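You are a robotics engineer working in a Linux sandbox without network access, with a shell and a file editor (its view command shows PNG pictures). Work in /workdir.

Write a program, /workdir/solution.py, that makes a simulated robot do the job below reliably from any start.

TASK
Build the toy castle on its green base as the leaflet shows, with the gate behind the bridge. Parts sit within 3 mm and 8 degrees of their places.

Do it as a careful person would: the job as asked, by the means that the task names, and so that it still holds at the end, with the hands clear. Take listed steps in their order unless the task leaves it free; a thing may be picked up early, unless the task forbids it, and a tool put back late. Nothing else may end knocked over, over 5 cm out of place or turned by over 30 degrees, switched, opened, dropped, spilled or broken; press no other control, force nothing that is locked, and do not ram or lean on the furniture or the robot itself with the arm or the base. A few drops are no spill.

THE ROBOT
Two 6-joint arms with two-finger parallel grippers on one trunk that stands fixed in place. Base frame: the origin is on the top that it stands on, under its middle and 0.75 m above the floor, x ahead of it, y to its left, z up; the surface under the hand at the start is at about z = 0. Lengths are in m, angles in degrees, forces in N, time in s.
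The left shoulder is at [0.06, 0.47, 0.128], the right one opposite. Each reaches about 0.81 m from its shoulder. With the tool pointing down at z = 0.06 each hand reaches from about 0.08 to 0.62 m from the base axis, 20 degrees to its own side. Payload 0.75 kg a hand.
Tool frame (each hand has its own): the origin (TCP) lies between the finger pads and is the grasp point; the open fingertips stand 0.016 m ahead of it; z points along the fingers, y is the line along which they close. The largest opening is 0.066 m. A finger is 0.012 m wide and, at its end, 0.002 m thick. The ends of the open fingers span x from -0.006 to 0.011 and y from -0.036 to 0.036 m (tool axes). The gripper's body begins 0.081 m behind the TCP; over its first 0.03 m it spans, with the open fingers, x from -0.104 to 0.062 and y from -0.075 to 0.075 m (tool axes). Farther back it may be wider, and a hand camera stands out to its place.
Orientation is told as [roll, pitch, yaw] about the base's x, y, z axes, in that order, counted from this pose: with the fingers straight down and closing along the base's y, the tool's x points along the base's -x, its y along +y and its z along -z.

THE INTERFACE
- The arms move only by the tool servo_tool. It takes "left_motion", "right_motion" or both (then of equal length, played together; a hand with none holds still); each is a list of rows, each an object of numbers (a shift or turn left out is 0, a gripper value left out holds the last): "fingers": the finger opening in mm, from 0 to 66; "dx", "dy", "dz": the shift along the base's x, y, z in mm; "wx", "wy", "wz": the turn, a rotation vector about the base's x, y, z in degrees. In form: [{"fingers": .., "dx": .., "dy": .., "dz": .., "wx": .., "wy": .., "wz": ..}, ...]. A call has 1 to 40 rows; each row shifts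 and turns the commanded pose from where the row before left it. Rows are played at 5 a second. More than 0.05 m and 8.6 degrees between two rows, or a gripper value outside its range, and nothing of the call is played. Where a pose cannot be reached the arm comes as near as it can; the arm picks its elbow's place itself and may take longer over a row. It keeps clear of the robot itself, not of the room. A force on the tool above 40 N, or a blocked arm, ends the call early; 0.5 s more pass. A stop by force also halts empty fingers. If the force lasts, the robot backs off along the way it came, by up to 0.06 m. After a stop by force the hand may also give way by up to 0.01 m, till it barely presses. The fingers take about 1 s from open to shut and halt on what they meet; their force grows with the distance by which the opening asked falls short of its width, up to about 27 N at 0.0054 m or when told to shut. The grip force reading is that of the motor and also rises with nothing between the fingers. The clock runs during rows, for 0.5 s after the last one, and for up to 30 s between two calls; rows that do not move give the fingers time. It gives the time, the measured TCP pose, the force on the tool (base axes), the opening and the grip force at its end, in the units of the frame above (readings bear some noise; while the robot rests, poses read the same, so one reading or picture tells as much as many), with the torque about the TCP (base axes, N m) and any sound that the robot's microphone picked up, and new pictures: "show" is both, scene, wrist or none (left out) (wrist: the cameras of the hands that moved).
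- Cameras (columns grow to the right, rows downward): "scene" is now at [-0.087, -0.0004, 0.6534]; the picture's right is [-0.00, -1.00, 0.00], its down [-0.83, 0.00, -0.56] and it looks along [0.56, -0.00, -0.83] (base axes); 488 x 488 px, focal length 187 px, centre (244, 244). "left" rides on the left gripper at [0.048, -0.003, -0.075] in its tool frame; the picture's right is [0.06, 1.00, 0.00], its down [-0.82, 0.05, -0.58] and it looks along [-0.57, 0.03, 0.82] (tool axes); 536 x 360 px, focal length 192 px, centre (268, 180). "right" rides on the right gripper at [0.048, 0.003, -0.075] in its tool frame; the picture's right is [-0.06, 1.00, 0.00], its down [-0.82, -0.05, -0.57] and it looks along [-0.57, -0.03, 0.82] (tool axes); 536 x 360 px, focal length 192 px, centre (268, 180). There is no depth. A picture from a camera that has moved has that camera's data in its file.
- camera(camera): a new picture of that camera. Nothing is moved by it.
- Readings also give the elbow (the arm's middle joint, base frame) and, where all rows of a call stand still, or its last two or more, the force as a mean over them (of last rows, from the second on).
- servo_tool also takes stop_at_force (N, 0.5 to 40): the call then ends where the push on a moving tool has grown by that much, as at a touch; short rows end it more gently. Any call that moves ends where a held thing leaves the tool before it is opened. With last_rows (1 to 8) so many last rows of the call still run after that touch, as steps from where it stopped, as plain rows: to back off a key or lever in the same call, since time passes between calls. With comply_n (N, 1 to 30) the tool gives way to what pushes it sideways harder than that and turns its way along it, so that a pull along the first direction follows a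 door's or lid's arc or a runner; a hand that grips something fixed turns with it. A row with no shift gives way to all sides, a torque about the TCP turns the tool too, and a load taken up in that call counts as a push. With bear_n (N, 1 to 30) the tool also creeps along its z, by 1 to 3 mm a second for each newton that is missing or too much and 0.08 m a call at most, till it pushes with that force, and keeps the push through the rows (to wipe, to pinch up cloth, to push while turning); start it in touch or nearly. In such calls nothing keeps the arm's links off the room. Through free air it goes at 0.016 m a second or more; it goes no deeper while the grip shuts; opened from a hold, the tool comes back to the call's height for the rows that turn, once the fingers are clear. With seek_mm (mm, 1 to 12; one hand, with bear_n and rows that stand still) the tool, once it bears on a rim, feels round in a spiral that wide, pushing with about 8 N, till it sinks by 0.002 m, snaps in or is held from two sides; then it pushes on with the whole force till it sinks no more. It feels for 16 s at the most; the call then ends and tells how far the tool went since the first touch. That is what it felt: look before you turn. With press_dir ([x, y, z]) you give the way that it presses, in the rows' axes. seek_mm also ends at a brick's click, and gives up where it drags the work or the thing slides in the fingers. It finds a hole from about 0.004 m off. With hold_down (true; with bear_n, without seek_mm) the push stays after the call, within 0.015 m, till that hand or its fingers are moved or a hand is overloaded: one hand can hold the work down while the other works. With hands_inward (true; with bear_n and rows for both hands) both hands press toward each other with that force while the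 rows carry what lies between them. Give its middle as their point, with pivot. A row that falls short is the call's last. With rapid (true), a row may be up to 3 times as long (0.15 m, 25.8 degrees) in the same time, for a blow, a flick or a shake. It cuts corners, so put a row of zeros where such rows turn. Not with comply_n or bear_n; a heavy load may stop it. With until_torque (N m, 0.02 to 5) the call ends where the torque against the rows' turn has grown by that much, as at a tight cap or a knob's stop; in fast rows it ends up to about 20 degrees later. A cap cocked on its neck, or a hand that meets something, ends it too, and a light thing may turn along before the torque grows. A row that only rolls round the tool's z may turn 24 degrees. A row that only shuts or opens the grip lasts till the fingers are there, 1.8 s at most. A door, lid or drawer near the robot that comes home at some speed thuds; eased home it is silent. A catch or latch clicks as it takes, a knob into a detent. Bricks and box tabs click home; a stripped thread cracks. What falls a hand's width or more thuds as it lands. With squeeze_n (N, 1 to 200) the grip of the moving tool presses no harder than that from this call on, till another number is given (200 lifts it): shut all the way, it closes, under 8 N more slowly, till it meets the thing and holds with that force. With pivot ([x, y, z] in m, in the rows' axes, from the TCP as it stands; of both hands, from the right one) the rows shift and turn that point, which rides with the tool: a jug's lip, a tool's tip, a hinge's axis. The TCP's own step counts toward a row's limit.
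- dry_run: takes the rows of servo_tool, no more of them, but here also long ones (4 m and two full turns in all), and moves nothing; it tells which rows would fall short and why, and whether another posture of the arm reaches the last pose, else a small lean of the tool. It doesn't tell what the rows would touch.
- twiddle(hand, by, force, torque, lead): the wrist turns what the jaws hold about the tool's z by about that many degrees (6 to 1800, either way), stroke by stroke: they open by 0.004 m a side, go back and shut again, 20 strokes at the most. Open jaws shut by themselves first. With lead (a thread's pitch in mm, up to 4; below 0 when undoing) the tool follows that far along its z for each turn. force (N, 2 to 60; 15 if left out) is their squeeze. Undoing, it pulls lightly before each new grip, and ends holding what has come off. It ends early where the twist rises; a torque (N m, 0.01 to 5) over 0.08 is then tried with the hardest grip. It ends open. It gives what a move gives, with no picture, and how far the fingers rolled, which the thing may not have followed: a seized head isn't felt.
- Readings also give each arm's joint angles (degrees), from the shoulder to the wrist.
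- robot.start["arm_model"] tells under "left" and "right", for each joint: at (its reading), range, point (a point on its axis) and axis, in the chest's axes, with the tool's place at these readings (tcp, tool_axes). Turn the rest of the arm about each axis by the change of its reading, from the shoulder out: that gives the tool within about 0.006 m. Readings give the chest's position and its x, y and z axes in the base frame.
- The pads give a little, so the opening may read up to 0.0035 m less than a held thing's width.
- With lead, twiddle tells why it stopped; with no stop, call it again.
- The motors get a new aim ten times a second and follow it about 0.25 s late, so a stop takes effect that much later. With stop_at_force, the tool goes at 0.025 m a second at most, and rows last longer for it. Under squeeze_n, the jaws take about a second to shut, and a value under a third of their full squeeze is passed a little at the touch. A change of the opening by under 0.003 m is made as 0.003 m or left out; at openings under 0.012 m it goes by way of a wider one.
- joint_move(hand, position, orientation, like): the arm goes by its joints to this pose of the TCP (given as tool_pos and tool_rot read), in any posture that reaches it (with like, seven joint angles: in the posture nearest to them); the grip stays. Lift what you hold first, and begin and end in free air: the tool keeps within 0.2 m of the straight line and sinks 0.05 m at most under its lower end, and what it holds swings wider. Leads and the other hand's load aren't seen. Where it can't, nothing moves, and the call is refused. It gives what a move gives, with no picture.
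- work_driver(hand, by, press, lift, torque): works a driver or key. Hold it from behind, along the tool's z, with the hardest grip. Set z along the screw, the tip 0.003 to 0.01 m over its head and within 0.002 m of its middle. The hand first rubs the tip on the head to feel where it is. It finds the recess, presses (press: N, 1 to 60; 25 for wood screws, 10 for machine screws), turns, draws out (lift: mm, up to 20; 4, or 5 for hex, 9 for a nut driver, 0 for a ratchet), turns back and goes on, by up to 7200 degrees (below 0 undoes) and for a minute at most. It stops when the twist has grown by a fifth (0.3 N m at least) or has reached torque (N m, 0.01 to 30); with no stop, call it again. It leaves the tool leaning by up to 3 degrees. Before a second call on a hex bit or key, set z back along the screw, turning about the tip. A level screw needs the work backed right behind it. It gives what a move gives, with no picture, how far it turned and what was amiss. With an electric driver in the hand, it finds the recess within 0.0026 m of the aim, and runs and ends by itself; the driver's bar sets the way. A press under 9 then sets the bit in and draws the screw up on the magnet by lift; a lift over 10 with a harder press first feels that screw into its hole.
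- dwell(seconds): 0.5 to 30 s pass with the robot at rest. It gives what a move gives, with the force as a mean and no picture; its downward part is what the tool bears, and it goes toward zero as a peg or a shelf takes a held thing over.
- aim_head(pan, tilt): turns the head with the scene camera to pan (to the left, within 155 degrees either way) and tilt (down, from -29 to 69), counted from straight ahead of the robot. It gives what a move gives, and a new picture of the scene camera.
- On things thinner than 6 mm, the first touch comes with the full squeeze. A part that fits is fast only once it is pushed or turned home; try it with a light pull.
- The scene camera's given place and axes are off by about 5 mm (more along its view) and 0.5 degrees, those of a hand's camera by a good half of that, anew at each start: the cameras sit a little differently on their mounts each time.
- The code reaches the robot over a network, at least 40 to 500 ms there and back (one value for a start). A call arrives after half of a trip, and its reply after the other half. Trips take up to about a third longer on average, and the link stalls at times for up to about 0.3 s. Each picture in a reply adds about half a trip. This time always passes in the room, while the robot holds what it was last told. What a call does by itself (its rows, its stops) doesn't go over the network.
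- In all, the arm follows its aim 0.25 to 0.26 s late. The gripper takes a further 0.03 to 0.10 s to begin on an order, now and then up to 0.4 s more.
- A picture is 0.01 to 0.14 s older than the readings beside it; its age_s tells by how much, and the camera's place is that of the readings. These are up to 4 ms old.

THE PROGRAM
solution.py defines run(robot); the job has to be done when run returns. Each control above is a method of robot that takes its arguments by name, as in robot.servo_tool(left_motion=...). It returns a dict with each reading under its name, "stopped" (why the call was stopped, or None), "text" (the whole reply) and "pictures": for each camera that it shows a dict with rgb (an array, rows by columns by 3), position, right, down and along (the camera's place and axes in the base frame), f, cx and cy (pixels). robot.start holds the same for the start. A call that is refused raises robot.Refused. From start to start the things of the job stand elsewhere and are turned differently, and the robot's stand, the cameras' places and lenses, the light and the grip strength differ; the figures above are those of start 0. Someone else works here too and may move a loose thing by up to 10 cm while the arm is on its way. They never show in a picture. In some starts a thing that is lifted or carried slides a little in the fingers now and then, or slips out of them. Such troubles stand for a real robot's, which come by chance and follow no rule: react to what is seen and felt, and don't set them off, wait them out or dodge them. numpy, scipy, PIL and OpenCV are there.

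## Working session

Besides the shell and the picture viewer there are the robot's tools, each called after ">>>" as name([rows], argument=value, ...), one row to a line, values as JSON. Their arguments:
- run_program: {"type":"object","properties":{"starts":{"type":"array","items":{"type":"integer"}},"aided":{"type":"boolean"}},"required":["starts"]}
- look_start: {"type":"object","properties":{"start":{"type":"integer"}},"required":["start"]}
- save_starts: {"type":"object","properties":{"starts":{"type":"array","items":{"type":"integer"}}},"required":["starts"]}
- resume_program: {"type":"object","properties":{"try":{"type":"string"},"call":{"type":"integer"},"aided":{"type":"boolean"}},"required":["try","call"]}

Start 0 reads:
time_s: 0.0
left_tool_pos: [0.3963, 0.47, 0.2459]
left_tool_rot: [0.1, 0.8, 0.1]
left_ft_force: [-1.0, -0.6, -0.1]
left_wrist_torque: [-0.01, -0.01, -0.01]
left_grip_width: 0.0659
left_gripper_force: 0.1
left_joint angles: [0.1, -3.8, 0.0, 91.1, -0.1, 93.6, 0.1]
left_elbow: [0.0989, 0.4699, 0.431]
right_tool_pos: [0.3145, -0.3902, 0.2514]
right_tool_rot: [-0.4, 0.6, -0.2]
right_ft_force: [-0.1, -0.5, -0.2]
right_wrist_torque: [0.01, 0.01, 0.01]
right_grip_width: 0.0659
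right_gripper_force: 0.1
right_joint angles: [17.5, -16.9, 0.0, 103.3, -0.1, 94.3, 17.7]
right_elbow: [0.0309, -0.4791, 0.432]
chest position: [-0.0, -0.0001, 0.1281]
chest axes: [[1.0, 0.0, 0.0], [0.0, 1.0, 0.0], [0.0, 0.0, 1.0]]
head pan, tilt: [-0.2, 56.1]
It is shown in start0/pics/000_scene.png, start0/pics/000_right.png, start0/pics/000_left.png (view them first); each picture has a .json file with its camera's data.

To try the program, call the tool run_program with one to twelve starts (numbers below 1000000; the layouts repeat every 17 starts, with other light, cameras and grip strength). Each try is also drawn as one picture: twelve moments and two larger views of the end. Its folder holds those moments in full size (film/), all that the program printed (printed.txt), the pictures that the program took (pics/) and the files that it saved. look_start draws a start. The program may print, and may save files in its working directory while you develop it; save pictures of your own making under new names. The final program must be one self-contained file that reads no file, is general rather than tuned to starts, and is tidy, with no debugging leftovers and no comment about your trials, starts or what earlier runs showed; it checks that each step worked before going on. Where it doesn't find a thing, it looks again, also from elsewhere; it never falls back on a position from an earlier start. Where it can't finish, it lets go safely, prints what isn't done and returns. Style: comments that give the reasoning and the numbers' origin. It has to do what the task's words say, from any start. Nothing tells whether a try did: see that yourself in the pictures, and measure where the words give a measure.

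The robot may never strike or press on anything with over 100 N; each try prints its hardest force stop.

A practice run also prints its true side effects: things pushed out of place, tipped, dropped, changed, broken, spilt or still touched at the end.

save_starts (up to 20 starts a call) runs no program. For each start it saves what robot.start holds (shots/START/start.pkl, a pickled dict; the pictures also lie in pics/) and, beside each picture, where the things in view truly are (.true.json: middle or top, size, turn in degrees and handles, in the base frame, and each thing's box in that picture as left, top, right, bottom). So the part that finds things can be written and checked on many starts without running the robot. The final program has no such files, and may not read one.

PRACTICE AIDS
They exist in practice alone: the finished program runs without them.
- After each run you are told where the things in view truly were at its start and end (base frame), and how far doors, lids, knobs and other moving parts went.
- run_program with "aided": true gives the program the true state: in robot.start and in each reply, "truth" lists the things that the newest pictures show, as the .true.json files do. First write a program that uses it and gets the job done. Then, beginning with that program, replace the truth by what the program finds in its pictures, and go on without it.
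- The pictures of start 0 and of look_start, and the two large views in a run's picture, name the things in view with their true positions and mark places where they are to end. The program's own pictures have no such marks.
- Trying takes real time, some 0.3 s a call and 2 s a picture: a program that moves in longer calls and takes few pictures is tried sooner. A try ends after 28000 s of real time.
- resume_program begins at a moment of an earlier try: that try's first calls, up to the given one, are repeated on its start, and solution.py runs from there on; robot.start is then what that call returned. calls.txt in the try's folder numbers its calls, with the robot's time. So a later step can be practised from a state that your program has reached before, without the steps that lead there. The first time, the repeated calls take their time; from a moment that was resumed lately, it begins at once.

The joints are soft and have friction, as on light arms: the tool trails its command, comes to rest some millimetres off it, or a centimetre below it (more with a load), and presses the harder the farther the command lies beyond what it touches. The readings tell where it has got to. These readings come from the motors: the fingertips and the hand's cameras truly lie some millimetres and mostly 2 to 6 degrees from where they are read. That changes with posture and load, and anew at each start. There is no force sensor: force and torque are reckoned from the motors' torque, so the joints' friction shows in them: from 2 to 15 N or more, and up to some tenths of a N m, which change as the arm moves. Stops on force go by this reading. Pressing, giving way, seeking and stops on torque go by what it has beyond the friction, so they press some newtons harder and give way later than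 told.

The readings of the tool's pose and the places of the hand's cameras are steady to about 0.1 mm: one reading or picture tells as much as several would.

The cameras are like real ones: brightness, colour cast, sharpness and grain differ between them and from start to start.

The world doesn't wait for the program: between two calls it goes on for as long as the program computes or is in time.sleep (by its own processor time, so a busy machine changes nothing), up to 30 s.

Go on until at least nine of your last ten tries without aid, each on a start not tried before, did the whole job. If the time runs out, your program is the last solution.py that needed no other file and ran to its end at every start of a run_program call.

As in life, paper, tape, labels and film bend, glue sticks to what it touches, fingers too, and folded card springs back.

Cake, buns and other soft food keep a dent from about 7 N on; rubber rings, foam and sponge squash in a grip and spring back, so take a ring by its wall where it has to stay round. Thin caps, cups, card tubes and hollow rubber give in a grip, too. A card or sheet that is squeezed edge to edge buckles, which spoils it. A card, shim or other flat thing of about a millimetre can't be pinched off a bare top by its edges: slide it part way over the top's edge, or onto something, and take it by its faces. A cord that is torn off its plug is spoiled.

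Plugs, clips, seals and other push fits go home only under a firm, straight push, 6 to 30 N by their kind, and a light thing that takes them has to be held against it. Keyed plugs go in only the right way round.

```bash
cd /workdir; ls -laR . | head -50; for f in start0/pics/*.json; do echo $f; cat $f; echo; done; nproc; free -g; python3 -c "import cv2, scipy, numpy, sys; print(cv2.__version__, scipy.__version__, numpy.__version__, sys.version)"
```

```text
.:
total 16
drwxr-xr-x  4 agent agent 4096 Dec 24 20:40 .
drwxr-xr-x 22 root  root  4096 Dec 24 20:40 ..
drwxr-xr-x  2 agent agent 4096 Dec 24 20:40 pics
drwxr-xr-x  3 agent agent 4096 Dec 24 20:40 start0

./pics:
total 8
drwxr-xr-x 2 agent agent 4096 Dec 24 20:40 .
drwxr-xr-x 4 agent agent 4096 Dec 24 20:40 ..

./start0:
total 12
drwxr-xr-x 3 agent agent 4096 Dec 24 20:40 .
drwxr-xr-x 4 agent agent 4096 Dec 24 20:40 ..
drwxr-xr-x 2 agent agent 4096 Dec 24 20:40 pics

./start0/pics:
total 876
drwxr-xr-x 2 agent agent   4096 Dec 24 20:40 .
drwxr-xr-x 3 agent agent   4096 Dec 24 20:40 ..
-rw-r--r-- 1 agent agent    196 Jan  1  1970 000_left.json
-rw-r--r-- 1 agent agent 266777 Jan  1  1970 000_left.png
-rw-r--r-- 1 agent agent    200 Jan  1  1970 000_right.json
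-rw-r--r-- 1 agent agent 277672 Jan  1  1970 000_right.png
-rw-r--r-- 1 agent agent    197 Jan  1  1970 000_scene.json
-rw-r--r-- 1 agent agent 323787 Jan  1  1970 000_scene.png
start0/pics/000_left.json
{"position": [0.3501, 0.4663, 0.3223], "right": [-0.061, 0.9981, 0.0034], "down": [0.8244, 0.0485, 0.564], "along": [0.5628, 0.0372, -0.8258], "f": 191.7, "cx": 268.0, "cy": 180.0, "age_s": 0.089}
start0/pics/000_right.json
{"position": [0.2681, -0.3868, 0.3275], "right": [0.0632, 0.998, -0.0065], "down": [0.8227, -0.0484, 0.5664], "along": [0.5649, -0.0411, -0.8241], "f": 191.7, "cx": 268.0, "cy": 180.0, "age_s": 0.089}
start0/pics/000_scene.json
{"position": [-0.087, -0.0004, 0.6534], "right": [-0.0043, -1.0, 0.0], "down": [-0.8295, 0.0035, -0.5584], "along": [0.5584, -0.0024, -0.8296], "f": 187.0, "cx": 244.0, "cy": 244.0, "age_s": 0.098}
2
               total        used        free      shared  buff/cache   available
Mem:               3           0           3           0           0           3
Swap:              0           0           0
4.12.0 1.16.1 2.3.5 3.13.15 (main, Aug  5 2026, 12:25:43) [GCC 15.3.0]
```

View /workdir/start0/pics/000_scene.png

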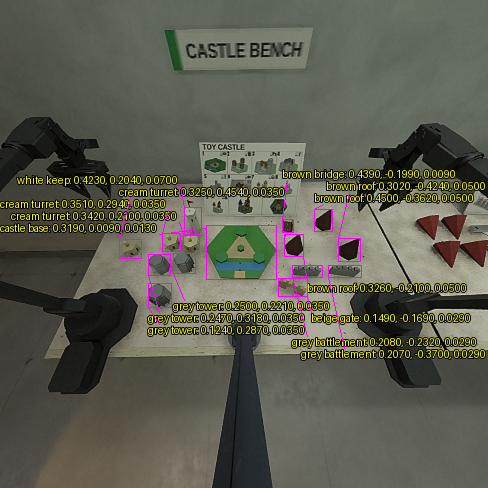

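View /workdir/start0/pics/000_right.png

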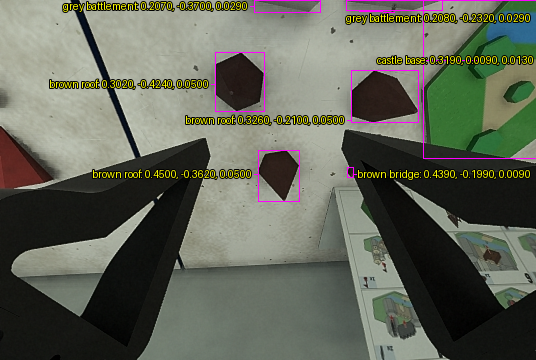

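View /workdir/start0/pics/000_left.png

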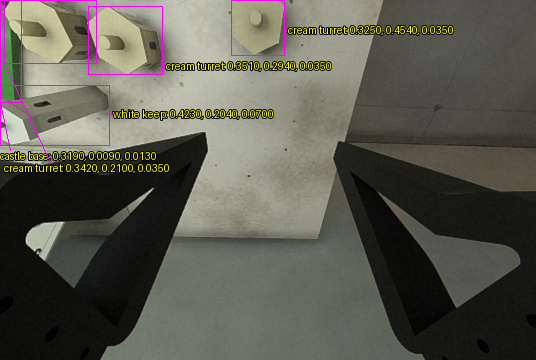

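>>> save_starts(starts=[0,1,2,3,4,5,6,7,8,9,10,11,12,13,14,15,16])

```text
shots/0: start.pkl, pics/000_scene.true.json, pics/000_right.true.json, pics/000_left.true.json
shots/1: start.pkl, pics/000_scene.true.json, pics/000_right.true.json, pics/000_left.true.json
shots/2: start.pkl, pics/000_scene.true.json, pics/000_right.true.json, pics/000_left.true.json
shots/3: start.pkl, pics/000_scene.true.json, pics/000_right.true.json, pics/000_left.true.json
shots/4: start.pkl, pics/000_scene.true.json, pics/000_right.true.json, pics/000_left.true.json
shots/5: start.pkl, pics/000_scene.true.json, pics/000_right.true.json, pics/000_left.true.json
shots/6: start.pkl, pics/000_scene.true.json, pics/000_right.true.json, pics/000_left.true.json
shots/7: start.pkl, pics/000_scene.true.json, pics/000_right.true.json, pics/000_left.true.json
shots/8: start.pkl, pics/000_scene.true.json, pics/000_right.true.json, pics/000_left.true.json
shots/9: start.pkl, pics/000_scene.true.json, pics/000_right.true.json, pics/000_left.true.json
shots/10: start.pkl, pics/000_scene.true.json, pics/000_right.true.json, pics/000_left.true.json
shots/11: start.pkl, pics/000_scene.true.json, pics/000_right.true.json, pics/000_left.true.json
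shots/12: start.pkl, pics/000_scene.true.json, pics/000_right.true.json, pics/000_left.true.json
shots/13: start.pkl, pics/000_scene.true.json, pics/000_right.true.json, pics/000_left.true.json
shots/14: start.pkl, pics/000_scene.true.json, pics/000_right.true.json, pics/000_left.true.json
shots/15: start.pkl, pics/000_scene.true.json, pics/000_right.true.json, pics/000_left.true.json
shots/16: start.pkl, pics/000_scene.true.json, pics/000_right.true.json, pics/000_left.true.json
```

>>> look_start(start=1)

```text
time_s: 0.0
left_tool_pos: [0.3961, 0.4695, 0.2722]
left_tool_rot: [0.2, 0.9, -0.1]
left_ft_force: [-0.1, 0.2, -0.2]
left_wrist_torque: [-0.02, 0.03, -0.05]
left_grip_width: 0.066
left_gripper_force: 0.0
left_joint angles: [0.2, -3.3, 0.0, 85.4, -0.2, 98.8, 0.0]
left_elbow: [0.102, 0.47, 0.431]
right_tool_pos: [0.3265, -0.4887, 0.2785]
right_tool_rot: [-0.1, 0.7, 0.0]
right_ft_force: [-0.7, -0.3, -0.1]
right_wrist_torque: [-0.01, 0.01, 0.0]
right_grip_width: 0.066
right_gripper_force: 0.1
right_joint angles: [-3.9, -16.3, 0.0, 97.6, -0.2, 99.5, -3.9]
right_elbow: [0.033, -0.4681, 0.4331]
chest position: [0.0002, 0.0, 0.1279]
chest axes: [[1.0, 0.0004, 0.0], [-0.0004, 1.0, 0.0], [0.0, 0.0, 1.0]]
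head pan, tilt: [-2.2, 52.8]
pictures: runs/002_start1/pics/000_scene.png, runs/002_start1/pics/000_right.png, runs/002_start1/pics/000_left.png
```

```bash
cd /workdir; ls -R shots/0 runs; cat shots/0/pics/000_scene.true.json; python3 -c "
import pickle
d=pickle.load(open('shots/0/start.pkl','rb'))
for k,v in d.items():
    if k=='pictures':
        for c,p in v.items(): print(c,{a:(b if a!='rgb' else b.shape) for a,b in p.items()})
    else: print(k,repr(v))
"
```

```text
runs:
002_start1

runs/002_start1:
pics

runs/002_start1/pics:
000_left.json
000_left.png
000_right.json
000_right.png
000_scene.json
000_scene.png

shots/0:
pics
start.pkl

shots/0/pics:
000_left.json
000_left.png
000_left.true.json
000_right.json
000_right.png
000_right.true.json
000_scene.json
000_scene.png
000_scene.true.json
{"time_s": 0.0, "things": [{"name": "castle base", "centre": [0.319, 0.009, 0.013], "size": [0.286, 0.251, 0.026], "yaw": -92.0, "tilt": 0, "foot_top_z": [0.0, 0.026], "box": [206, 225, 276, 279]}, {"name": "grey tower", "centre": [0.25, 0.221, 0.035], "size": [0.059, 0.063, 0.07], "yaw": -115.0, "tilt": 0, "foot_top_z": [0.0, 0.07], "box": [173, 253, 195, 273]}, {"name": "cream turret", "centre": [0.342, 0.21, 0.035], "size": [0.056, 0.065, 0.069], "yaw": -86.0, "tilt": 0, "foot_top_z": [0.0, 0.069], "box": [183, 234, 199, 253]}, {"name": "brown roof", "centre": [0.326, -0.21, 0.05], "size": [0.082, 0.071, 0.099], "yaw": -46.0, "tilt": 0, "foot_top_z": [0.0, 0.099], "box": [284, 234, 303, 256]}, {"name": "grey tower", "centre": [0.247, 0.318, 0.035], "size": [0.059, 0.063, 0.07], "yaw": 30.0, "tilt": 0, "foot_top_z": [0.0, 0.07], "box": [148, 254, 170, 275]}, {"name": "cream turret", "centre": [0.351, 0.294, 0.035], "size": [0.056, 0.065, 0.069], "yaw": -93.0, "tilt": 0, "foot_top_z":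 [0.0, 0.069], "box": [162, 233, 180, 251]}, {"name": "brown roof", "centre": [0.45, -0.362, 0.05], "size": [0.082, 0.071, 0.099], "yaw": -22.0, "tilt": 0, "foot_top_z": [0.0, 0.099], "box": [314, 209, 332, 231]}, {"name": "grey tower", "centre": [0.124, 0.287, 0.035], "size": [0.059, 0.063, 0.07], "yaw": 155.0, "tilt": 0, "foot_top_z": [0.0, 0.07], "box": [148, 283, 171, 307]}, {"name": "cream turret", "centre": [0.325, 0.454, 0.035], "size": [0.056, 0.065, 0.069], "yaw": -96.0, "tilt": 0, "foot_top_z": [0.0, 0.069], "box": [119, 239, 141, 258]}, {"name": "brown roof", "centre": [0.302, -0.424, 0.05], "size": [0.082, 0.071, 0.099], "yaw": -70.0, "tilt": 0, "foot_top_z": [0.0, 0.099], "box": [338, 238, 360, 261]}, {"name": "beige gate", "centre": [0.149, -0.169, 0.029], "size": [0.094, 0.012, 0.058], "yaw": -116.0, "tilt": 0, "foot_top_z": [0.0, 0.058], "box": [278, 278, 307, 296]}, {"name": "grey battlement", "centre": [0.208, -0.232, 0.029], "size": [0.094, 0.012, 0.058], "yaw": -96.0, "tilt": 0, "foot_top_z": [0.0, 0.058], "box": [292, 265, 322, 277]}, {"name": "grey battlement", "centre": [0.207, -0.37, 0.029], "size": [0.094, 0.012, 0.058], "yaw": -99.0, "tilt": 0, "foot_top_z": [0.0, 0.058], "box": [328, 265, 361, 277]}, {"name": "white keep", "centre": [0.423, 0.204, 0.07], "size": [0.04, 0.046, 0.14], "yaw": -107.0, "tilt": 0, "foot_top_z": [0.0, 0.14], "box": [184, 207, 201, 235]}, {"name": "brown bridge", "centre": [0.439, -0.199, 0.009], "size": [0.044, 0.056, 0.018], "yaw": -98.0, "tilt": 0, "foot_top_z": [0.0, 0.018], "box": [282, 219, 293, 232]}]}stopped None
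text 'time_s: 0.0\nleft_tool_pos: [0.3963, 0.47, 0.2459]\nleft_tool_rot: [0.1, 0.8, 0.1]\nleft_ft_force: [-1.0, -0.6, -0.1]\nleft_wrist_torque: [-0.01, -0.01, -0.01]\nleft_grip_width: 0.0659\nleft_gripper_force: 0.1\nleft_joint angles: [0.1, -3.8, 0.0, 91.1, -0.1, 93.6, 0.1]\nleft_elbow: [0.0989, 0.4699, 0.431]\nright_tool_pos: [0.3145, -0.3902, 0.2514]\nright_tool_rot: [-0.4, 0.6, -0.2]\nright_ft_force: [-0.1, -0.5, -0.2]\nright_wrist_torque: [0.01, 0.01, 0.01]\nright_grip_width: 0.0659\nright_gripper_force: 0.1\nright_joint angles: [17.5, -16.9, 0.0, 103.3, -0.1, 94.3, 17.7]\nright_elbow: [0.0309, -0.4791, 0.432]\nchest position: [-0.0, -0.0001, 0.1281]\nchest axes: [[1.0, 0.0, 0.0], [0.0, 1.0, 0.0], [0.0, 0.0, 1.0]]\nhead pan, tilt: [-0.2, 56.1]'
time_s 0.0
left_tool_pos [0.3963, 0.47, 0.2459]
left_tool_rot [0.1, 0.8, 0.1]
left_ft_force [-1.0, -0.6, -0.1]
left_wrist_torque [-0.01, -0.01, -0.01]
left_grip_width 0.0659
left_gripper_force 0.1
left_joint angles [0.1, -3.8, 0.0, 91.1, -0.1, 93.6, 0.1]
left_elbow [0.0989, 0.4699, 0.431]
right_tool_pos [0.3145, -0.3902, 0.2514]
right_tool_rot [-0.4, 0.6, -0.2]
right_ft_force [-0.1, -0.5, -0.2]
right_wrist_torque [0.01, 0.01, 0.01]
right_grip_width 0.0659
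right_gripper_force 0.1
right_joint angles [17.5, -16.9, 0.0, 103.3, -0.1, 94.3, 17.7]
right_elbow [0.0309, -0.4791, 0.432]
chest position [-0.0, -0.0001, 0.1281]
chest axes [[1.0, 0.0, 0.0], [0.0, 1.0, 0.0], [0.0, 0.0, 1.0]]
head pan, tilt [-0.2, 56.1]
scene {'position': array([-8.700e-02, -4.000e-04,  6.534e-01]), 'right': array([-0.0043, -1.    ,  0.    ]), 'down': array([-0.8295,  0.0035, -0.5584]), 'along': array([ 0.5584, -0.0024, -0.8296]), 'f': 187.0, 'cx': 244.0, 'cy': 244.0, 'age_s': 0.098, 'rgb': (488, 488, 3)}
right {'position': array([ 0.2681, -0.3868,  0.3275]), 'right': array([ 0.0632,  0.998 , -0.0065]), 'down': array([ 0.8227, -0.0484,  0.5664]), 'along': array([ 0.5649, -0.0411, -0.8241]), 'f': 191.7, 'cx': 268.0, 'cy': 180.0, 'age_s': 0.089, 'rgb': (360, 536, 3)}
left {'position': array([0.3501, 0.4663, 0.3223]), 'right': array([-0.061 ,  0.9981,  0.0034]), 'down': array([0.8244, 0.0485, 0.564 ]), 'along': array([ 0.5628,  0.0372, -0.8258]), 'f': 191.7, 'cx': 268.0, 'cy': 180.0, 'age_s': 0.089, 'rgb': (360, 536, 3)}
arm_model {'left': {'at': [0.1, -3.82, 0.0, 91.08, -0.13, 93.58, 0.1], 'range': [[-175.0, 175.0], [-104.0, 70.0], [0.0, 0.0], [2.0, 178.0], [-175.0, 175.0], [-105.0, 126.0], [-175.0, 175.0]], 'point': [[0.06, 0.47, -0.048], [0.06, 0.47, 0.0], [0.06, 0.47, 0.0], [0.0994, 0.4699, 0.3033], [0.2992, 0.4696, 0.3129], [0.3991, 0.4694, 0.3177], [0.3976, 0.4697, 0.213]], 'axis': [[0.0, 0.0, -1.0], [0.0017, 1.0, 0.0], [0.0, 0.0, 0.0], [0.0017, 1.0, 0.0], [-0.9989, 0.0017, -0.0478], [0.0016, 1.0, 0.0022], [0.0145, -0.0022, 0.9999]], 'slides': [False, False, False, False, False, False, False], 'tcp': [0.3963, 0.4699, 0.118], 'tool_axes': [[-0.9999, -0.001, 0.0137], [-0.001, 1.0, 0.0023], [-0.0137, 0.0022, -0.9999]]}, 'right': {'at': [17.51, -16.9, 0.0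, 103.32, -0.13, 94.33, 17.68], 'range': [[-175.0, 175.0], [-104.0, 70.0], [0.0, 0.0], [2.0, 178.0], [-175.0, 175.0], [-105.0, 126.0], [-175.0, 175.0]], 'point': [[0.06, -0.47, -0.048], [0.06, -0.47, 0.0], [0.06, -0.47, 0.0], [0.0312, -0.4791, 0.3044], [0.2215, -0.419, 0.3169], [0.3167, -0.389, 0.3231], [0.3155, -0.3896, 0.2184]], 'axis': [[0.0, 0.0, 1.0], [-0.3009, 0.9536, 0.0], [0.0, 0.0, 0.0], [-0.3009, 0.9536, 0.0], [0.9518, 0.3003, 0.0625], [-0.3008, 0.9537, -0.0023], [-0.0118, -0.0061, -0.9999]], 'slides': [False, False, False, False, False, False, False], 'tcp': [0.3144, -0.3902, 0.1234], 'tool_axes': [[-0.9999, 0.0039, 0.011], [0.0038, 1.0, -0.0062], [-0.011, -0.0061, -0.9999]]}}
```

View /workdir/runs/002_start1/pics/000_scene.png

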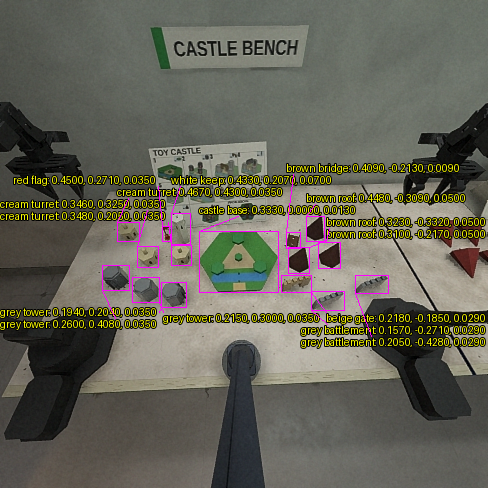

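```bash
cd /workdir; mkdir -p tmp; cat > tab.py <<'E'
import json,sys
for s in range(17):
    seen={}
    for c in ['scene','left','right']:
        for t in json.load(open(f'shots/{s}/pics/000_{c}.true.json'))['things']:
            seen[(t['name'],tuple(t['centre']))]=t
    j=json.load(open(f'shots/{s}/pics/000_scene.json'))
    print('start',s,len(seen),j['position'],j['f'])
    print('   '+' | '.join(f"{k[0].split()[1][:4]} {k[1][0]*1000:.0f},{k[1][1]*1000:.0f},{k[1][2]*1000:.0f} y{t['yaw']:.0f}" for k,t in sorted(seen.items())))
    print('   ',{k[0].split()[1][:4]:t['size'] for k,t in sorted(seen.items())} if s<3 else '')
E
python3 tab.py
python3 -c "
from PIL import Image
import pickle
d=pickle.load(open('shots/1/start.pkl','rb'))
im=Image.fromarray(d['pictures']['scene']['rgb'])
im.crop((90,135,400,325)).resize((1550,950),Image.BICUBIC).save('tmp/a.png')
"
```

```text
start 0 15 [-0.087, -0.0004, 0.6534] 187.0
   gate 149,-169,29 y-116 | brid 439,-199,9 y-98 | roof 302,-424,50 y-70 | roof 326,-210,50 y-46 | roof 450,-362,50 y-22 | base 319,9,13 y-92 | turr 325,454,35 y-96 | turr 342,210,35 y-86 | turr 351,294,35 y-93 | batt 207,-370,29 y-99 | batt 208,-232,29 y-96 | towe 124,287,35 y155 | towe 247,318,35 y30 | towe 250,221,35 y-115 | keep 423,204,70 y-107
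    {'gate': [0.094, 0.012, 0.058], 'brid': [0.044, 0.056, 0.018], 'roof': [0.082, 0.071, 0.099], 'base': [0.286, 0.251, 0.026], 'turr': [0.056, 0.065, 0.069], 'batt': [0.094, 0.012, 0.058], 'towe': [0.059, 0.063, 0.07], 'keep': [0.04, 0.046, 0.14]}
start 1 16 [-0.0836, -0.0029, 0.6576] 210.2
   gate 218,-185,29 y-76 | brid 409,-213,9 y-110 | roof 310,-217,50 y-66 | roof 323,-332,50 y-60 | roof 448,-309,50 y-72 | base 333,0,13 y-90 | turr 346,325,35 y-92 | turr 348,205,35 y-110 | turr 467,430,35 y-111 | batt 157,-271,29 y-72 | batt 205,-428,29 y-74 | towe 194,204,35 y-106 | towe 215,300,35 y36 | towe 260,408,35 y176 | flag 450,271,35 y-70 | keep 433,207,70 y-87
    {'gate': [0.094, 0.012, 0.058], 'brid': [0.044, 0.056, 0.018], 'roof': [0.082, 0.071, 0.099], 'base': [0.286, 0.251, 0.026], 'turr': [0.056, 0.065, 0.069], 'batt': [0.094, 0.012, 0.058], 'towe': [0.059, 0.063, 0.07], 'flag': [0.042, 0.023, 0.07], 'keep': [0.04, 0.046, 0.14]}
start 2 16 [-0.0858, 0.0002, 0.6548] 201.8Traceback (most recent call last):
  File "/workdir/tab.py", line 9, in <module>
    print('   '+' | '.join(f"{k[0].split()[1][:4]} {k[1][0]*1000:.0f},{k[1][1]*1000:.0f},{k[1][2]*1000:.0f} y{t['yaw']:.0f}" for k,t in sorted(seen.items())))
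                ~~~~~~~~~~^^^^^^^^^^^^^^^^^^^^^^^^^^^^^^^^^^^^^^^^^^^^^^^^^^^^^^^^^^^^^^^^^^^^^^^^^^^^^^^^^^^^^^^^^^^^^^^^^^^^^^^^^^^^^^^^^^^^^^^^^^^^^^^^^^^
  File "/workdir/tab.py", line 9, in <genexpr>
    print('   '+' | '.join(f"{k[0].split()[1][:4]} {k[1][0]*1000:.0f},{k[1][1]*1000:.0f},{k[1][2]*1000:.0f} y{t['yaw']:.0f}" for k,t in sorted(seen.items())))
                              ~~~~~~~~~~~~^^^
IndexError: list index out of range
```

View /workdir/tmp/a.png

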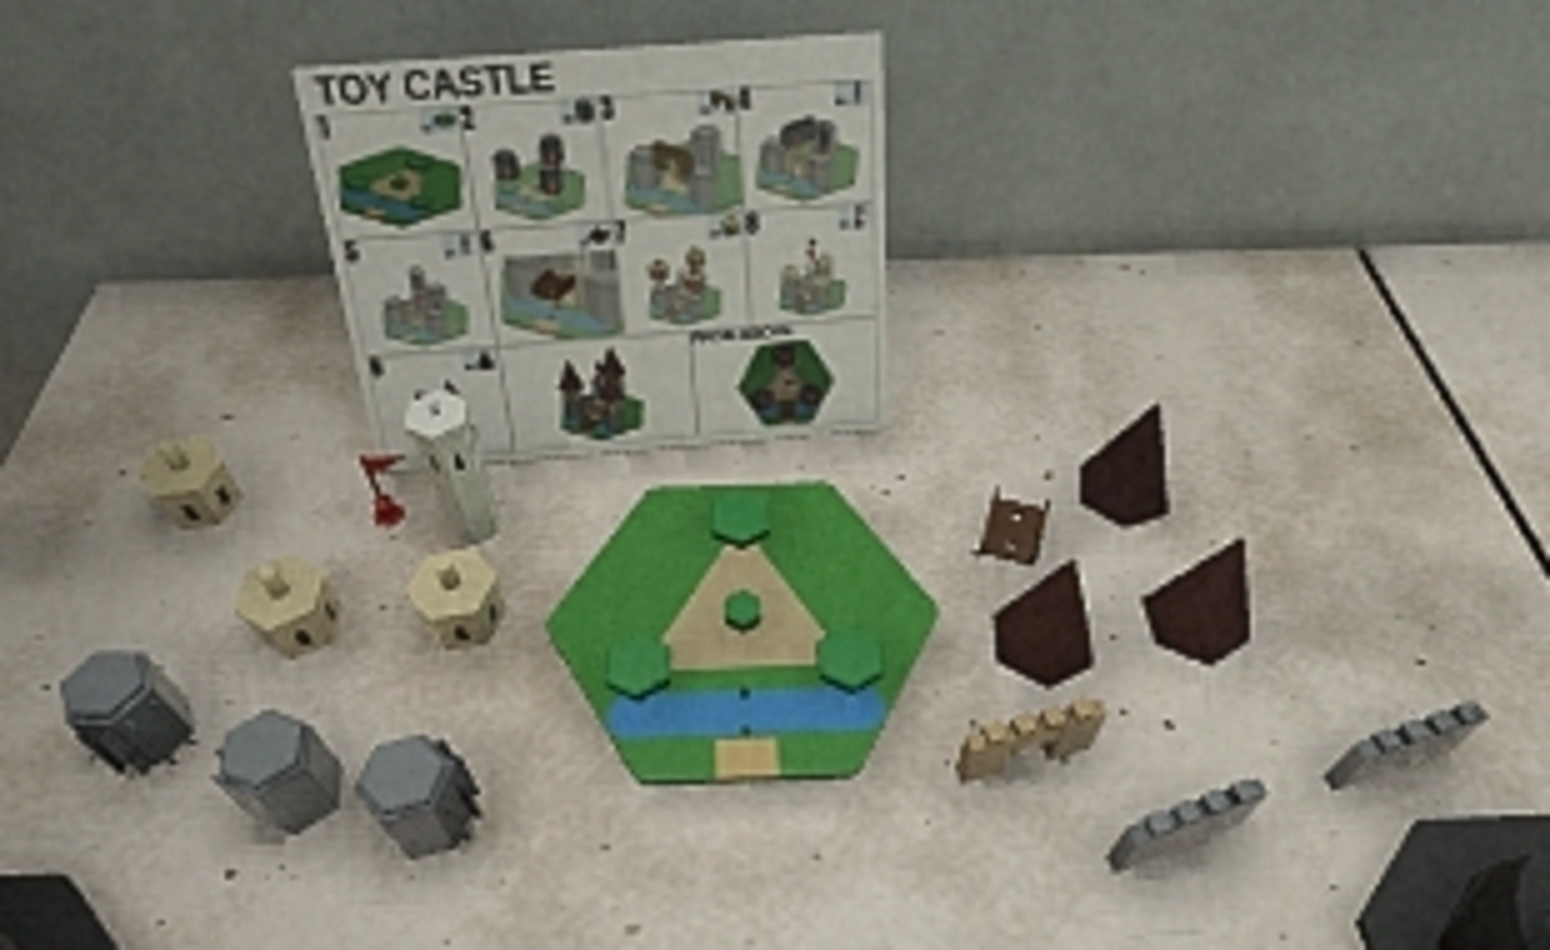

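```bash
cd /workdir; sed -i 's/k\[0\].split()\[1\]/k[0].split()[-1]/g' tab.py; python3 tab.py; python3 - <<'E'
import json
for s in range(17):
    for c in ['scene','left','right']:
        d=json.load(open(f'/workdir/shots/{s}/pics/000_{c}.true.json'))
        for t in d['things']:
            if set(t)-{'name','centre','size','yaw','tilt','foot_top_z','box'} or len(t['name'].split())==1: print(s,c,t)
E
```

```text
start 0 15 [-0.087, -0.0004, 0.6534] 187.0
   gate 149,-169,29 y-116 | brid 439,-199,9 y-98 | roof 302,-424,50 y-70 | roof 326,-210,50 y-46 | roof 450,-362,50 y-22 | base 319,9,13 y-92 | turr 325,454,35 y-96 | turr 342,210,35 y-86 | turr 351,294,35 y-93 | batt 207,-370,29 y-99 | batt 208,-232,29 y-96 | towe 124,287,35 y155 | towe 247,318,35 y30 | towe 250,221,35 y-115 | keep 423,204,70 y-107
    {'gate': [0.094, 0.012, 0.058], 'brid': [0.044, 0.056, 0.018], 'roof': [0.082, 0.071, 0.099], 'base': [0.286, 0.251, 0.026], 'turr': [0.056, 0.065, 0.069], 'batt': [0.094, 0.012, 0.058], 'towe': [0.059, 0.063, 0.07], 'keep': [0.04, 0.046, 0.14]}
start 1 16 [-0.0836, -0.0029, 0.6576] 210.2
   gate 218,-185,29 y-76 | brid 409,-213,9 y-110 | roof 310,-217,50 y-66 | roof 323,-332,50 y-60 | roof 448,-309,50 y-72 | base 333,0,13 y-90 | turr 346,325,35 y-92 | turr 348,205,35 y-110 | turr 467,430,35 y-111 | batt 157,-271,29 y-72 | batt 205,-428,29 y-74 | towe 194,204,35 y-106 | towe 215,300,35 y36 | towe 260,408,35 y176 | flag 450,271,35 y-70 | keep 433,207,70 y-87
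    {'gate': [0.094, 0.012, 0.058], 'brid': [0.044, 0.056, 0.018], 'roof': [0.082, 0.071, 0.099], 'base': [0.286, 0.251, 0.026], 'turr': [0.056, 0.065, 0.069], 'batt': [0.094, 0.012, 0.058], 'towe': [0.059, 0.063, 0.07], 'flag': [0.042, 0.023, 0.07], 'keep': [0.04, 0.046, 0.14]}
start 2 16 [-0.0858, 0.0002, 0.6548] 201.8
   gate 116,-39,29 y-68 | brid 422,-208,9 y-113 | roof 319,-222,50 y-69 | roof 323,-332,50 y-60 | roof 418,-480,50 y-87 | base 369,8,13 y-89 | turr 294,299,35 y-94 | turr 311,209,35 y-64 | turr 369,416,35 y-83 | batt 135,-301,29 y-99 | batt 215,-291,29 y-58 | towe 154,164,35 y-77 | towe 166,317,35 y11 | towe 249,430,35 y162 | leaf 621,11,133 y-90 | keep 459,208,70 y-87
    {'gate': [0.094, 0.012, 0.058], 'brid': [0.044, 0.056, 0.018], 'roof': [0.082, 0.071, 0.099], 'base': [0.286, 0.251, 0.026], 'turr': [0.056, 0.065, 0.069], 'batt': [0.094, 0.012, 0.058], 'towe': [0.059, 0.063, 0.07], 'leaf': [0.42, 0.193, 0.265], 'keep': [0.04, 0.046, 0.14]}
start 3 16 [-0.0861, -0.0064, 0.6549] 228.0
   gate 144,-103,29 y-66 | brid 429,-197,9 y-92 | roof 307,-332,50 y-64 | roof 316,-211,50 y-60 | roof 427,-467,50 y-76 | base 321,9,13 y-93 | turr 244,230,35 y-64 | turr 337,263,35 y-89 | turr 378,391,35 y-103 | batt 146,-233,29 y-96 | batt 200,-432,29 y-67 | towe 120,95,35 y-56 | towe 138,308,35 y34 | towe 250,373,35 y127 | flag 496,203,35 y-77 | keep 427,209,70 y-85
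    
start 4 16 [-0.0857, 0.0036, 0.6551] 227.1
   gate 152,-104,29 y-93 | brid 475,-191,9 y-91 | roof 317,-330,50 y-69 | roof 343,-210,50 y-58 | roof 459,-423,50 y-89 | base 310,10,13 y-92 | turr 327,427,35 y-109 | turr 354,227,35 y-88 | turr 360,328,35 y-97 | batt 114,-302,29 y-70 | batt 210,-244,29 y-84 | towe 144,295,35 y0 | towe 230,221,35 y-73 | towe 231,386,35 y117 | flag 433,316,35 y-98 | keep 479,210,70 y-102
    
start 5 16 [-0.082, -0.0017, 0.6596] 187.7
   gate 110,-121,29 y-61 | brid 420,-182,9 y-90 | roof 323,-201,50 y-81 | roof 395,-459,50 y-80 | roof 436,-295,50 y-80 | base 342,13,13 y-90 | turr 283,210,35 y-68 | turr 334,294,35 y-92 | turr 393,408,35 y-74 | batt 205,-306,29 y-90 | batt 261,-409,29 y-73 | towe 152,168,35 y-79 | towe 177,295,35 y22 | towe 257,403,35 y168 | flag 414,301,35 y-90 | keep 443,207,70 y-81
    
start 6 16 [-0.083, -0.0051, 0.6584] 230.0
   gate 161,-185,29 y-71 | brid 452,-195,9 y-85 | roof 307,-470,50 y-74 | roof 335,-209,50 y-61 | roof 354,-333,50 y-69 | base 355,15,13 y-91 | turr 349,231,35 y-94 | turr 355,440,35 y-93 | turr 356,337,35 y-104 | batt 99,-241,29 y-102 | batt 165,-337,29 y-102 | towe 174,180,35 y-97 | towe 245,281,35 y40 | towe 250,400,35 y171 | leaf 605,81,133 y-90 | keep 444,218,70 y-104
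    
start 7 16 [-0.0968, -0.0049, 0.6437] 190.9
   gate 145,-131,29 y-120 | brid 429,-197,9 y-94 | roof 330,-218,50 y-83 | roof 332,-447,50 y-94 | roof 388,-331,50 y-87 | base 349,8,13 y-92 | turr 262,219,35 y-114 | turr 331,319,35 y-82 | turr 364,399,35 y-82 | batt 222,-390,29 y-121 | batt 256,-234,29 y-100 | towe 142,229,35 y55 | towe 143,118,35 y-72 | towe 239,312,35 y164 | flag 520,200,35 y-115 | keep 431,199,70 y-108
    
start 8 16 [-0.0983, -0.0017, 0.6424] 219.7
   gate 145,-135,29 y-115 | brid 438,-175,9 y-90 | roof 334,-326,50 y-82 | roof 344,-209,50 y-64 | roof 359,-473,50 y-56 | base 311,13,13 y-88 | turr 319,220,35 y-76 | turr 324,320,35 y-109 | turr 437,419,35 y-105 | batt 151,-275,29 y-90 | batt 202,-442,29 y-105 | towe 203,315,35 y21 | towe 216,447,35 y140 | towe 220,221,35 y-74 | flag 430,286,35 y-79 | keep 425,217,70 y-81
    
start 9 16 [-0.0886, -0.0066, 0.6518] 210.8
   gate 185,-178,29 y-93 | brid 431,-184,9 y-96 | roof 298,-451,50 y-66 | roof 323,-332,50 y-60 | roof 331,-221,50 y-72 | base 319,14,13 y-92 | turr 339,217,35 y-91 | turr 351,305,35 y-77 | turr 472,398,35 y-95 | batt 153,-287,29 y-58 | batt 195,-433,29 y-77 | towe 125,278,35 y3 | towe 234,387,35 y151 | towe 255,225,35 y-98 | flag 519,265,35 y-96 | keep 432,217,70 y-88
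    
start 10 16 [-0.0925, 0.0024, 0.6476] 229.6
   gate 104,-96,29 y-112 | brid 421,-227,9 y-84 | roof 317,-212,50 y-76 | roof 319,-332,50 y-60 | roof 451,-460,50 y-94 | base 301,15,13 y-93 | turr 314,215,35 y-96 | turr 343,417,35 y-77 | turr 347,300,35 y-72 | batt 199,-340,29 y-84 | batt 224,-207,29 y-69 | towe 210,416,35 y117 | towe 225,213,35 y-82 | towe 226,301,35 y-4 | flag 419,293,35 y-86 | keep 437,217,70 y-98
    
start 11 16 [-0.0908, -0.0013, 0.6493] 215.2
   gate 127,-137,29 y-56 | brid 466,-183,9 y-117 | roof 318,-212,50 y-55 | roof 323,-332,50 y-60 | roof 430,-465,50 y-32 | base 352,13,13 y-90 | turr 291,215,35 y-61 | turr 334,316,35 y-103 | turr 367,421,35 y-79 | batt 176,-357,29 y-68 | batt 224,-242,29 y-72 | towe 164,116,35 y-65 | towe 174,275,35 y50 | towe 251,438,35 y147 | flag 518,254,35 y-63 | keep 419,219,70 y-108
    
start 12 16 [-0.0992, -0.0072, 0.6419] 213.0
   gate 108,-109,29 y-126 | brid 414,-210,9 y-111 | roof 306,-211,50 y-49 | roof 366,-452,50 y-34 | roof 447,-330,50 y-38 | base 312,13,13 y-92 | turr 346,221,35 y-101 | turr 353,309,35 y-113 | turr 470,383,35 y-53 | batt 173,-215,29 y-116 | batt 233,-421,29 y-58 | towe 130,295,35 y12 | towe 233,217,35 y-94 | towe 250,321,35 y-178 | leaf 615,-28,133 y-95 | keep 460,205,70 y-94
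    
start 13 16 [-0.0887, -0.0017, 0.6516] 226.3
   gate 169,-144,29 y-117 | brid 472,-208,9 y-101 | roof 305,-458,50 y-64 | roof 332,-328,50 y-74 | roof 350,-204,50 y-77 | base 363,15,13 y-89 | turr 283,212,35 y-95 | turr 301,334,35 y-92 | turr 432,443,35 y-100 | batt 119,-296,29 y-73 | batt 176,-345,29 y-89 | towe 144,306,35 y-5 | towe 177,192,35 y-85 | towe 208,435,35 y143 | flag 375,273,35 y-98 | keep 479,221,70 y-117
    
start 14 16 [-0.0954, 0.0004, 0.6448] 225.5
   gate 161,-155,29 y-93 | brid 459,-195,9 y-90 | roof 314,-453,50 y-40 | roof 323,-332,50 y-60 | roof 323,-220,50 y-60 | base 352,8,13 y-91 | turr 246,450,35 y-86 | turr 273,213,35 y-109 | turr 331,313,35 y-64 | batt 97,-224,29 y-111 | batt 205,-458,29 y-56 | towe 139,340,35 y147 | towe 140,247,35 y49 | towe 143,133,35 y-65 | leaf 622,29,133 y-87 | keep 465,217,70 y-106
    
start 15 16 [-0.0972, -0.0008, 0.6434] 208.7
   gate 166,-100,29 y-85 | brid 423,-179,9 y-95 | roof 321,-203,50 y-46 | roof 335,-458,50 y-76 | roof 335,-329,50 y-81 | base 330,15,13 y-90 | turr 296,313,35 y-52 | turr 354,221,35 y-95 | turr 401,397,35 y-121 | batt 171,-240,29 y-113 | batt 240,-437,29 y-55 | towe 160,318,35 y28 | towe 231,456,35 y152 | towe 238,214,35 y-88 | flag 408,289,35 y-96 | keep 447,207,70 y-95
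    
start 16 16 [-0.0874, -0.0022, 0.6529] 237.8
   gate 166,-96,29 y-100 | brid 464,-197,9 y-105 | roof 300,-325,50 y-68 | roof 328,-205,50 y-72 | roof 393,-450,50 y-80 | base 326,9,13 y-93 | turr 329,333,35 y-111 | turr 336,219,35 y-83 | turr 475,358,35 y-100 | batt 158,-272,29 y-56 | batt 203,-461,29 y-58 | towe 169,315,35 y29 | towe 220,213,35 y-94 | towe 246,431,35 y147 | flag 430,202,35 y-104 | keep 508,148,70 y-97
    
2 scene {'name': 'leaflet', 'centre': [0.621, 0.011, 0.133], 'size': [0.42, 0.193, 0.265], 'yaw': -90.0, 'tilt': 0, 'foot_top_z': [0.0, 0.265], 'box': [183, 133, 298, 213]}
2 left {'name': 'leaflet', 'centre': [0.621, 0.011, 0.133], 'size': [0.42, 0.193, 0.265], 'yaw': -90.0, 'tilt': 0, 'foot_top_z': [0.0, 0.265], 'box': [128, 208, 395, 360]}
2 right {'name': 'leaflet', 'centre': [0.621, 0.011, 0.133], 'size': [0.42, 0.193, 0.265], 'yaw': -90.0, 'tilt': 0, 'foot_top_z': [0.0, 0.265], 'box': [341, 186, 530, 352]}
6 scene {'name': 'leaflet', 'centre': [0.605, 0.081, 0.133], 'size': [0.42, 0.193, 0.265], 'yaw': -90.0, 'tilt': 0, 'foot_top_z': [0.0, 0.265], 'box': [139, 136, 267, 226]}
6 left {'name': 'leaflet', 'centre': [0.605, 0.081, 0.133], 'size': [0.42, 0.193, 0.265], 'yaw': -90.0, 'tilt': 0, 'foot_top_z': [0.0, 0.265], 'box': [171, 209, 419, 360]}
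6 right {'name': 'leaflet', 'centre': [0.605, 0.081, 0.133], 'size': [0.42, 0.193, 0.265], 'yaw': -90.0, 'tilt': 0, 'foot_top_z': [0.0, 0.265], 'box': [394, 167, 536, 309]}
12 scene {'name': 'leaflet', 'centre': [0.615, -0.028, 0.133], 'size': [0.42, 0.193, 0.265], 'yaw': -95.0, 'tilt': 0, 'foot_top_z': [0.0, 0.265], 'box': [153, 64, 290, 168]}
12 left {'name': 'leaflet', 'centre': [0.615, -0.028, 0.133], 'size': [0.42, 0.193, 0.265], 'yaw': -95.0, 'tilt': 0, 'foot_top_z': [0.0, 0.265], 'box': [107, 210, 368, 360]}
12 right {'name': 'leaflet', 'centre': [0.615, -0.028, 0.133], 'size': [0.42, 0.193, 0.265], 'yaw': -95.0, 'tilt': 0, 'foot_top_z': [0.0, 0.265], 'box': [311, 180, 513, 360]}
14 scene {'name': 'leaflet', 'centre': [0.622, 0.029, 0.133], 'size': [0.42, 0.193, 0.265], 'yaw': -87.0, 'tilt': 0, 'foot_top_z': [0.0, 0.265], 'box': [165, 69, 305, 175]}
14 left {'name': 'leaflet', 'centre': [0.622, 0.029, 0.133], 'size': [0.42, 0.193, 0.265], 'yaw': -87.0, 'tilt': 0, 'foot_top_z': [0.0, 0.265], 'box': [150, 211, 417, 360]}
14 right {'name': 'leaflet', 'centre': [0.622, 0.029, 0.133], 'size': [0.42, 0.193, 0.265], 'yaw': -87.0, 'tilt': 0, 'foot_top_z': [0.0, 0.265], 'box': [351, 186, 497, 279]}
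```

```bash
cd /workdir; cat > mont.py <<'E'
import pickle,numpy as np,cv2,sys
def rect(p,x0,x1,y0,y1,res,z=0.0):
    xs=np.arange(x1,x0,-res); ys=np.arange(y1,y0,-res)
    X,Y=np.meshgrid(xs,ys,indexing='ij')
    P=np.stack([X,Y,np.full_like(X,z)],-1)-p['position']
    d=P@p['along']; u=p['cx']+p['f']*(P@p['right'])/d-.5; v=p['cy']+p['f']*(P@p['down'])/d-.5
    return cv2.remap(p['rgb'],u.astype('f4'),v.astype('f4'),cv2.INTER_CUBIC)
ims=[]
for s in range(17):
    d=pickle.load(open(f'shots/{s}/start.pkl','rb'))
    im=rect(d['pictures']['scene'],0.0,1.05,-0.62,0.62,0.0017)
    cv2.putText(im,str(s),(5,25),0,0.9,(255,255,0),2)
    ims.append(im)
ims.append(ims[0]*0)
for k in range(3):
    a=ims[6*k:6*k+6]
    cv2.imwrite(f'tmp/m{k}.png',np.vstack([np.hstack(a[:3]),np.hstack(a[3:])])[:,:,::-1])
E
python3 mont.py
```

```text
(no output)
```

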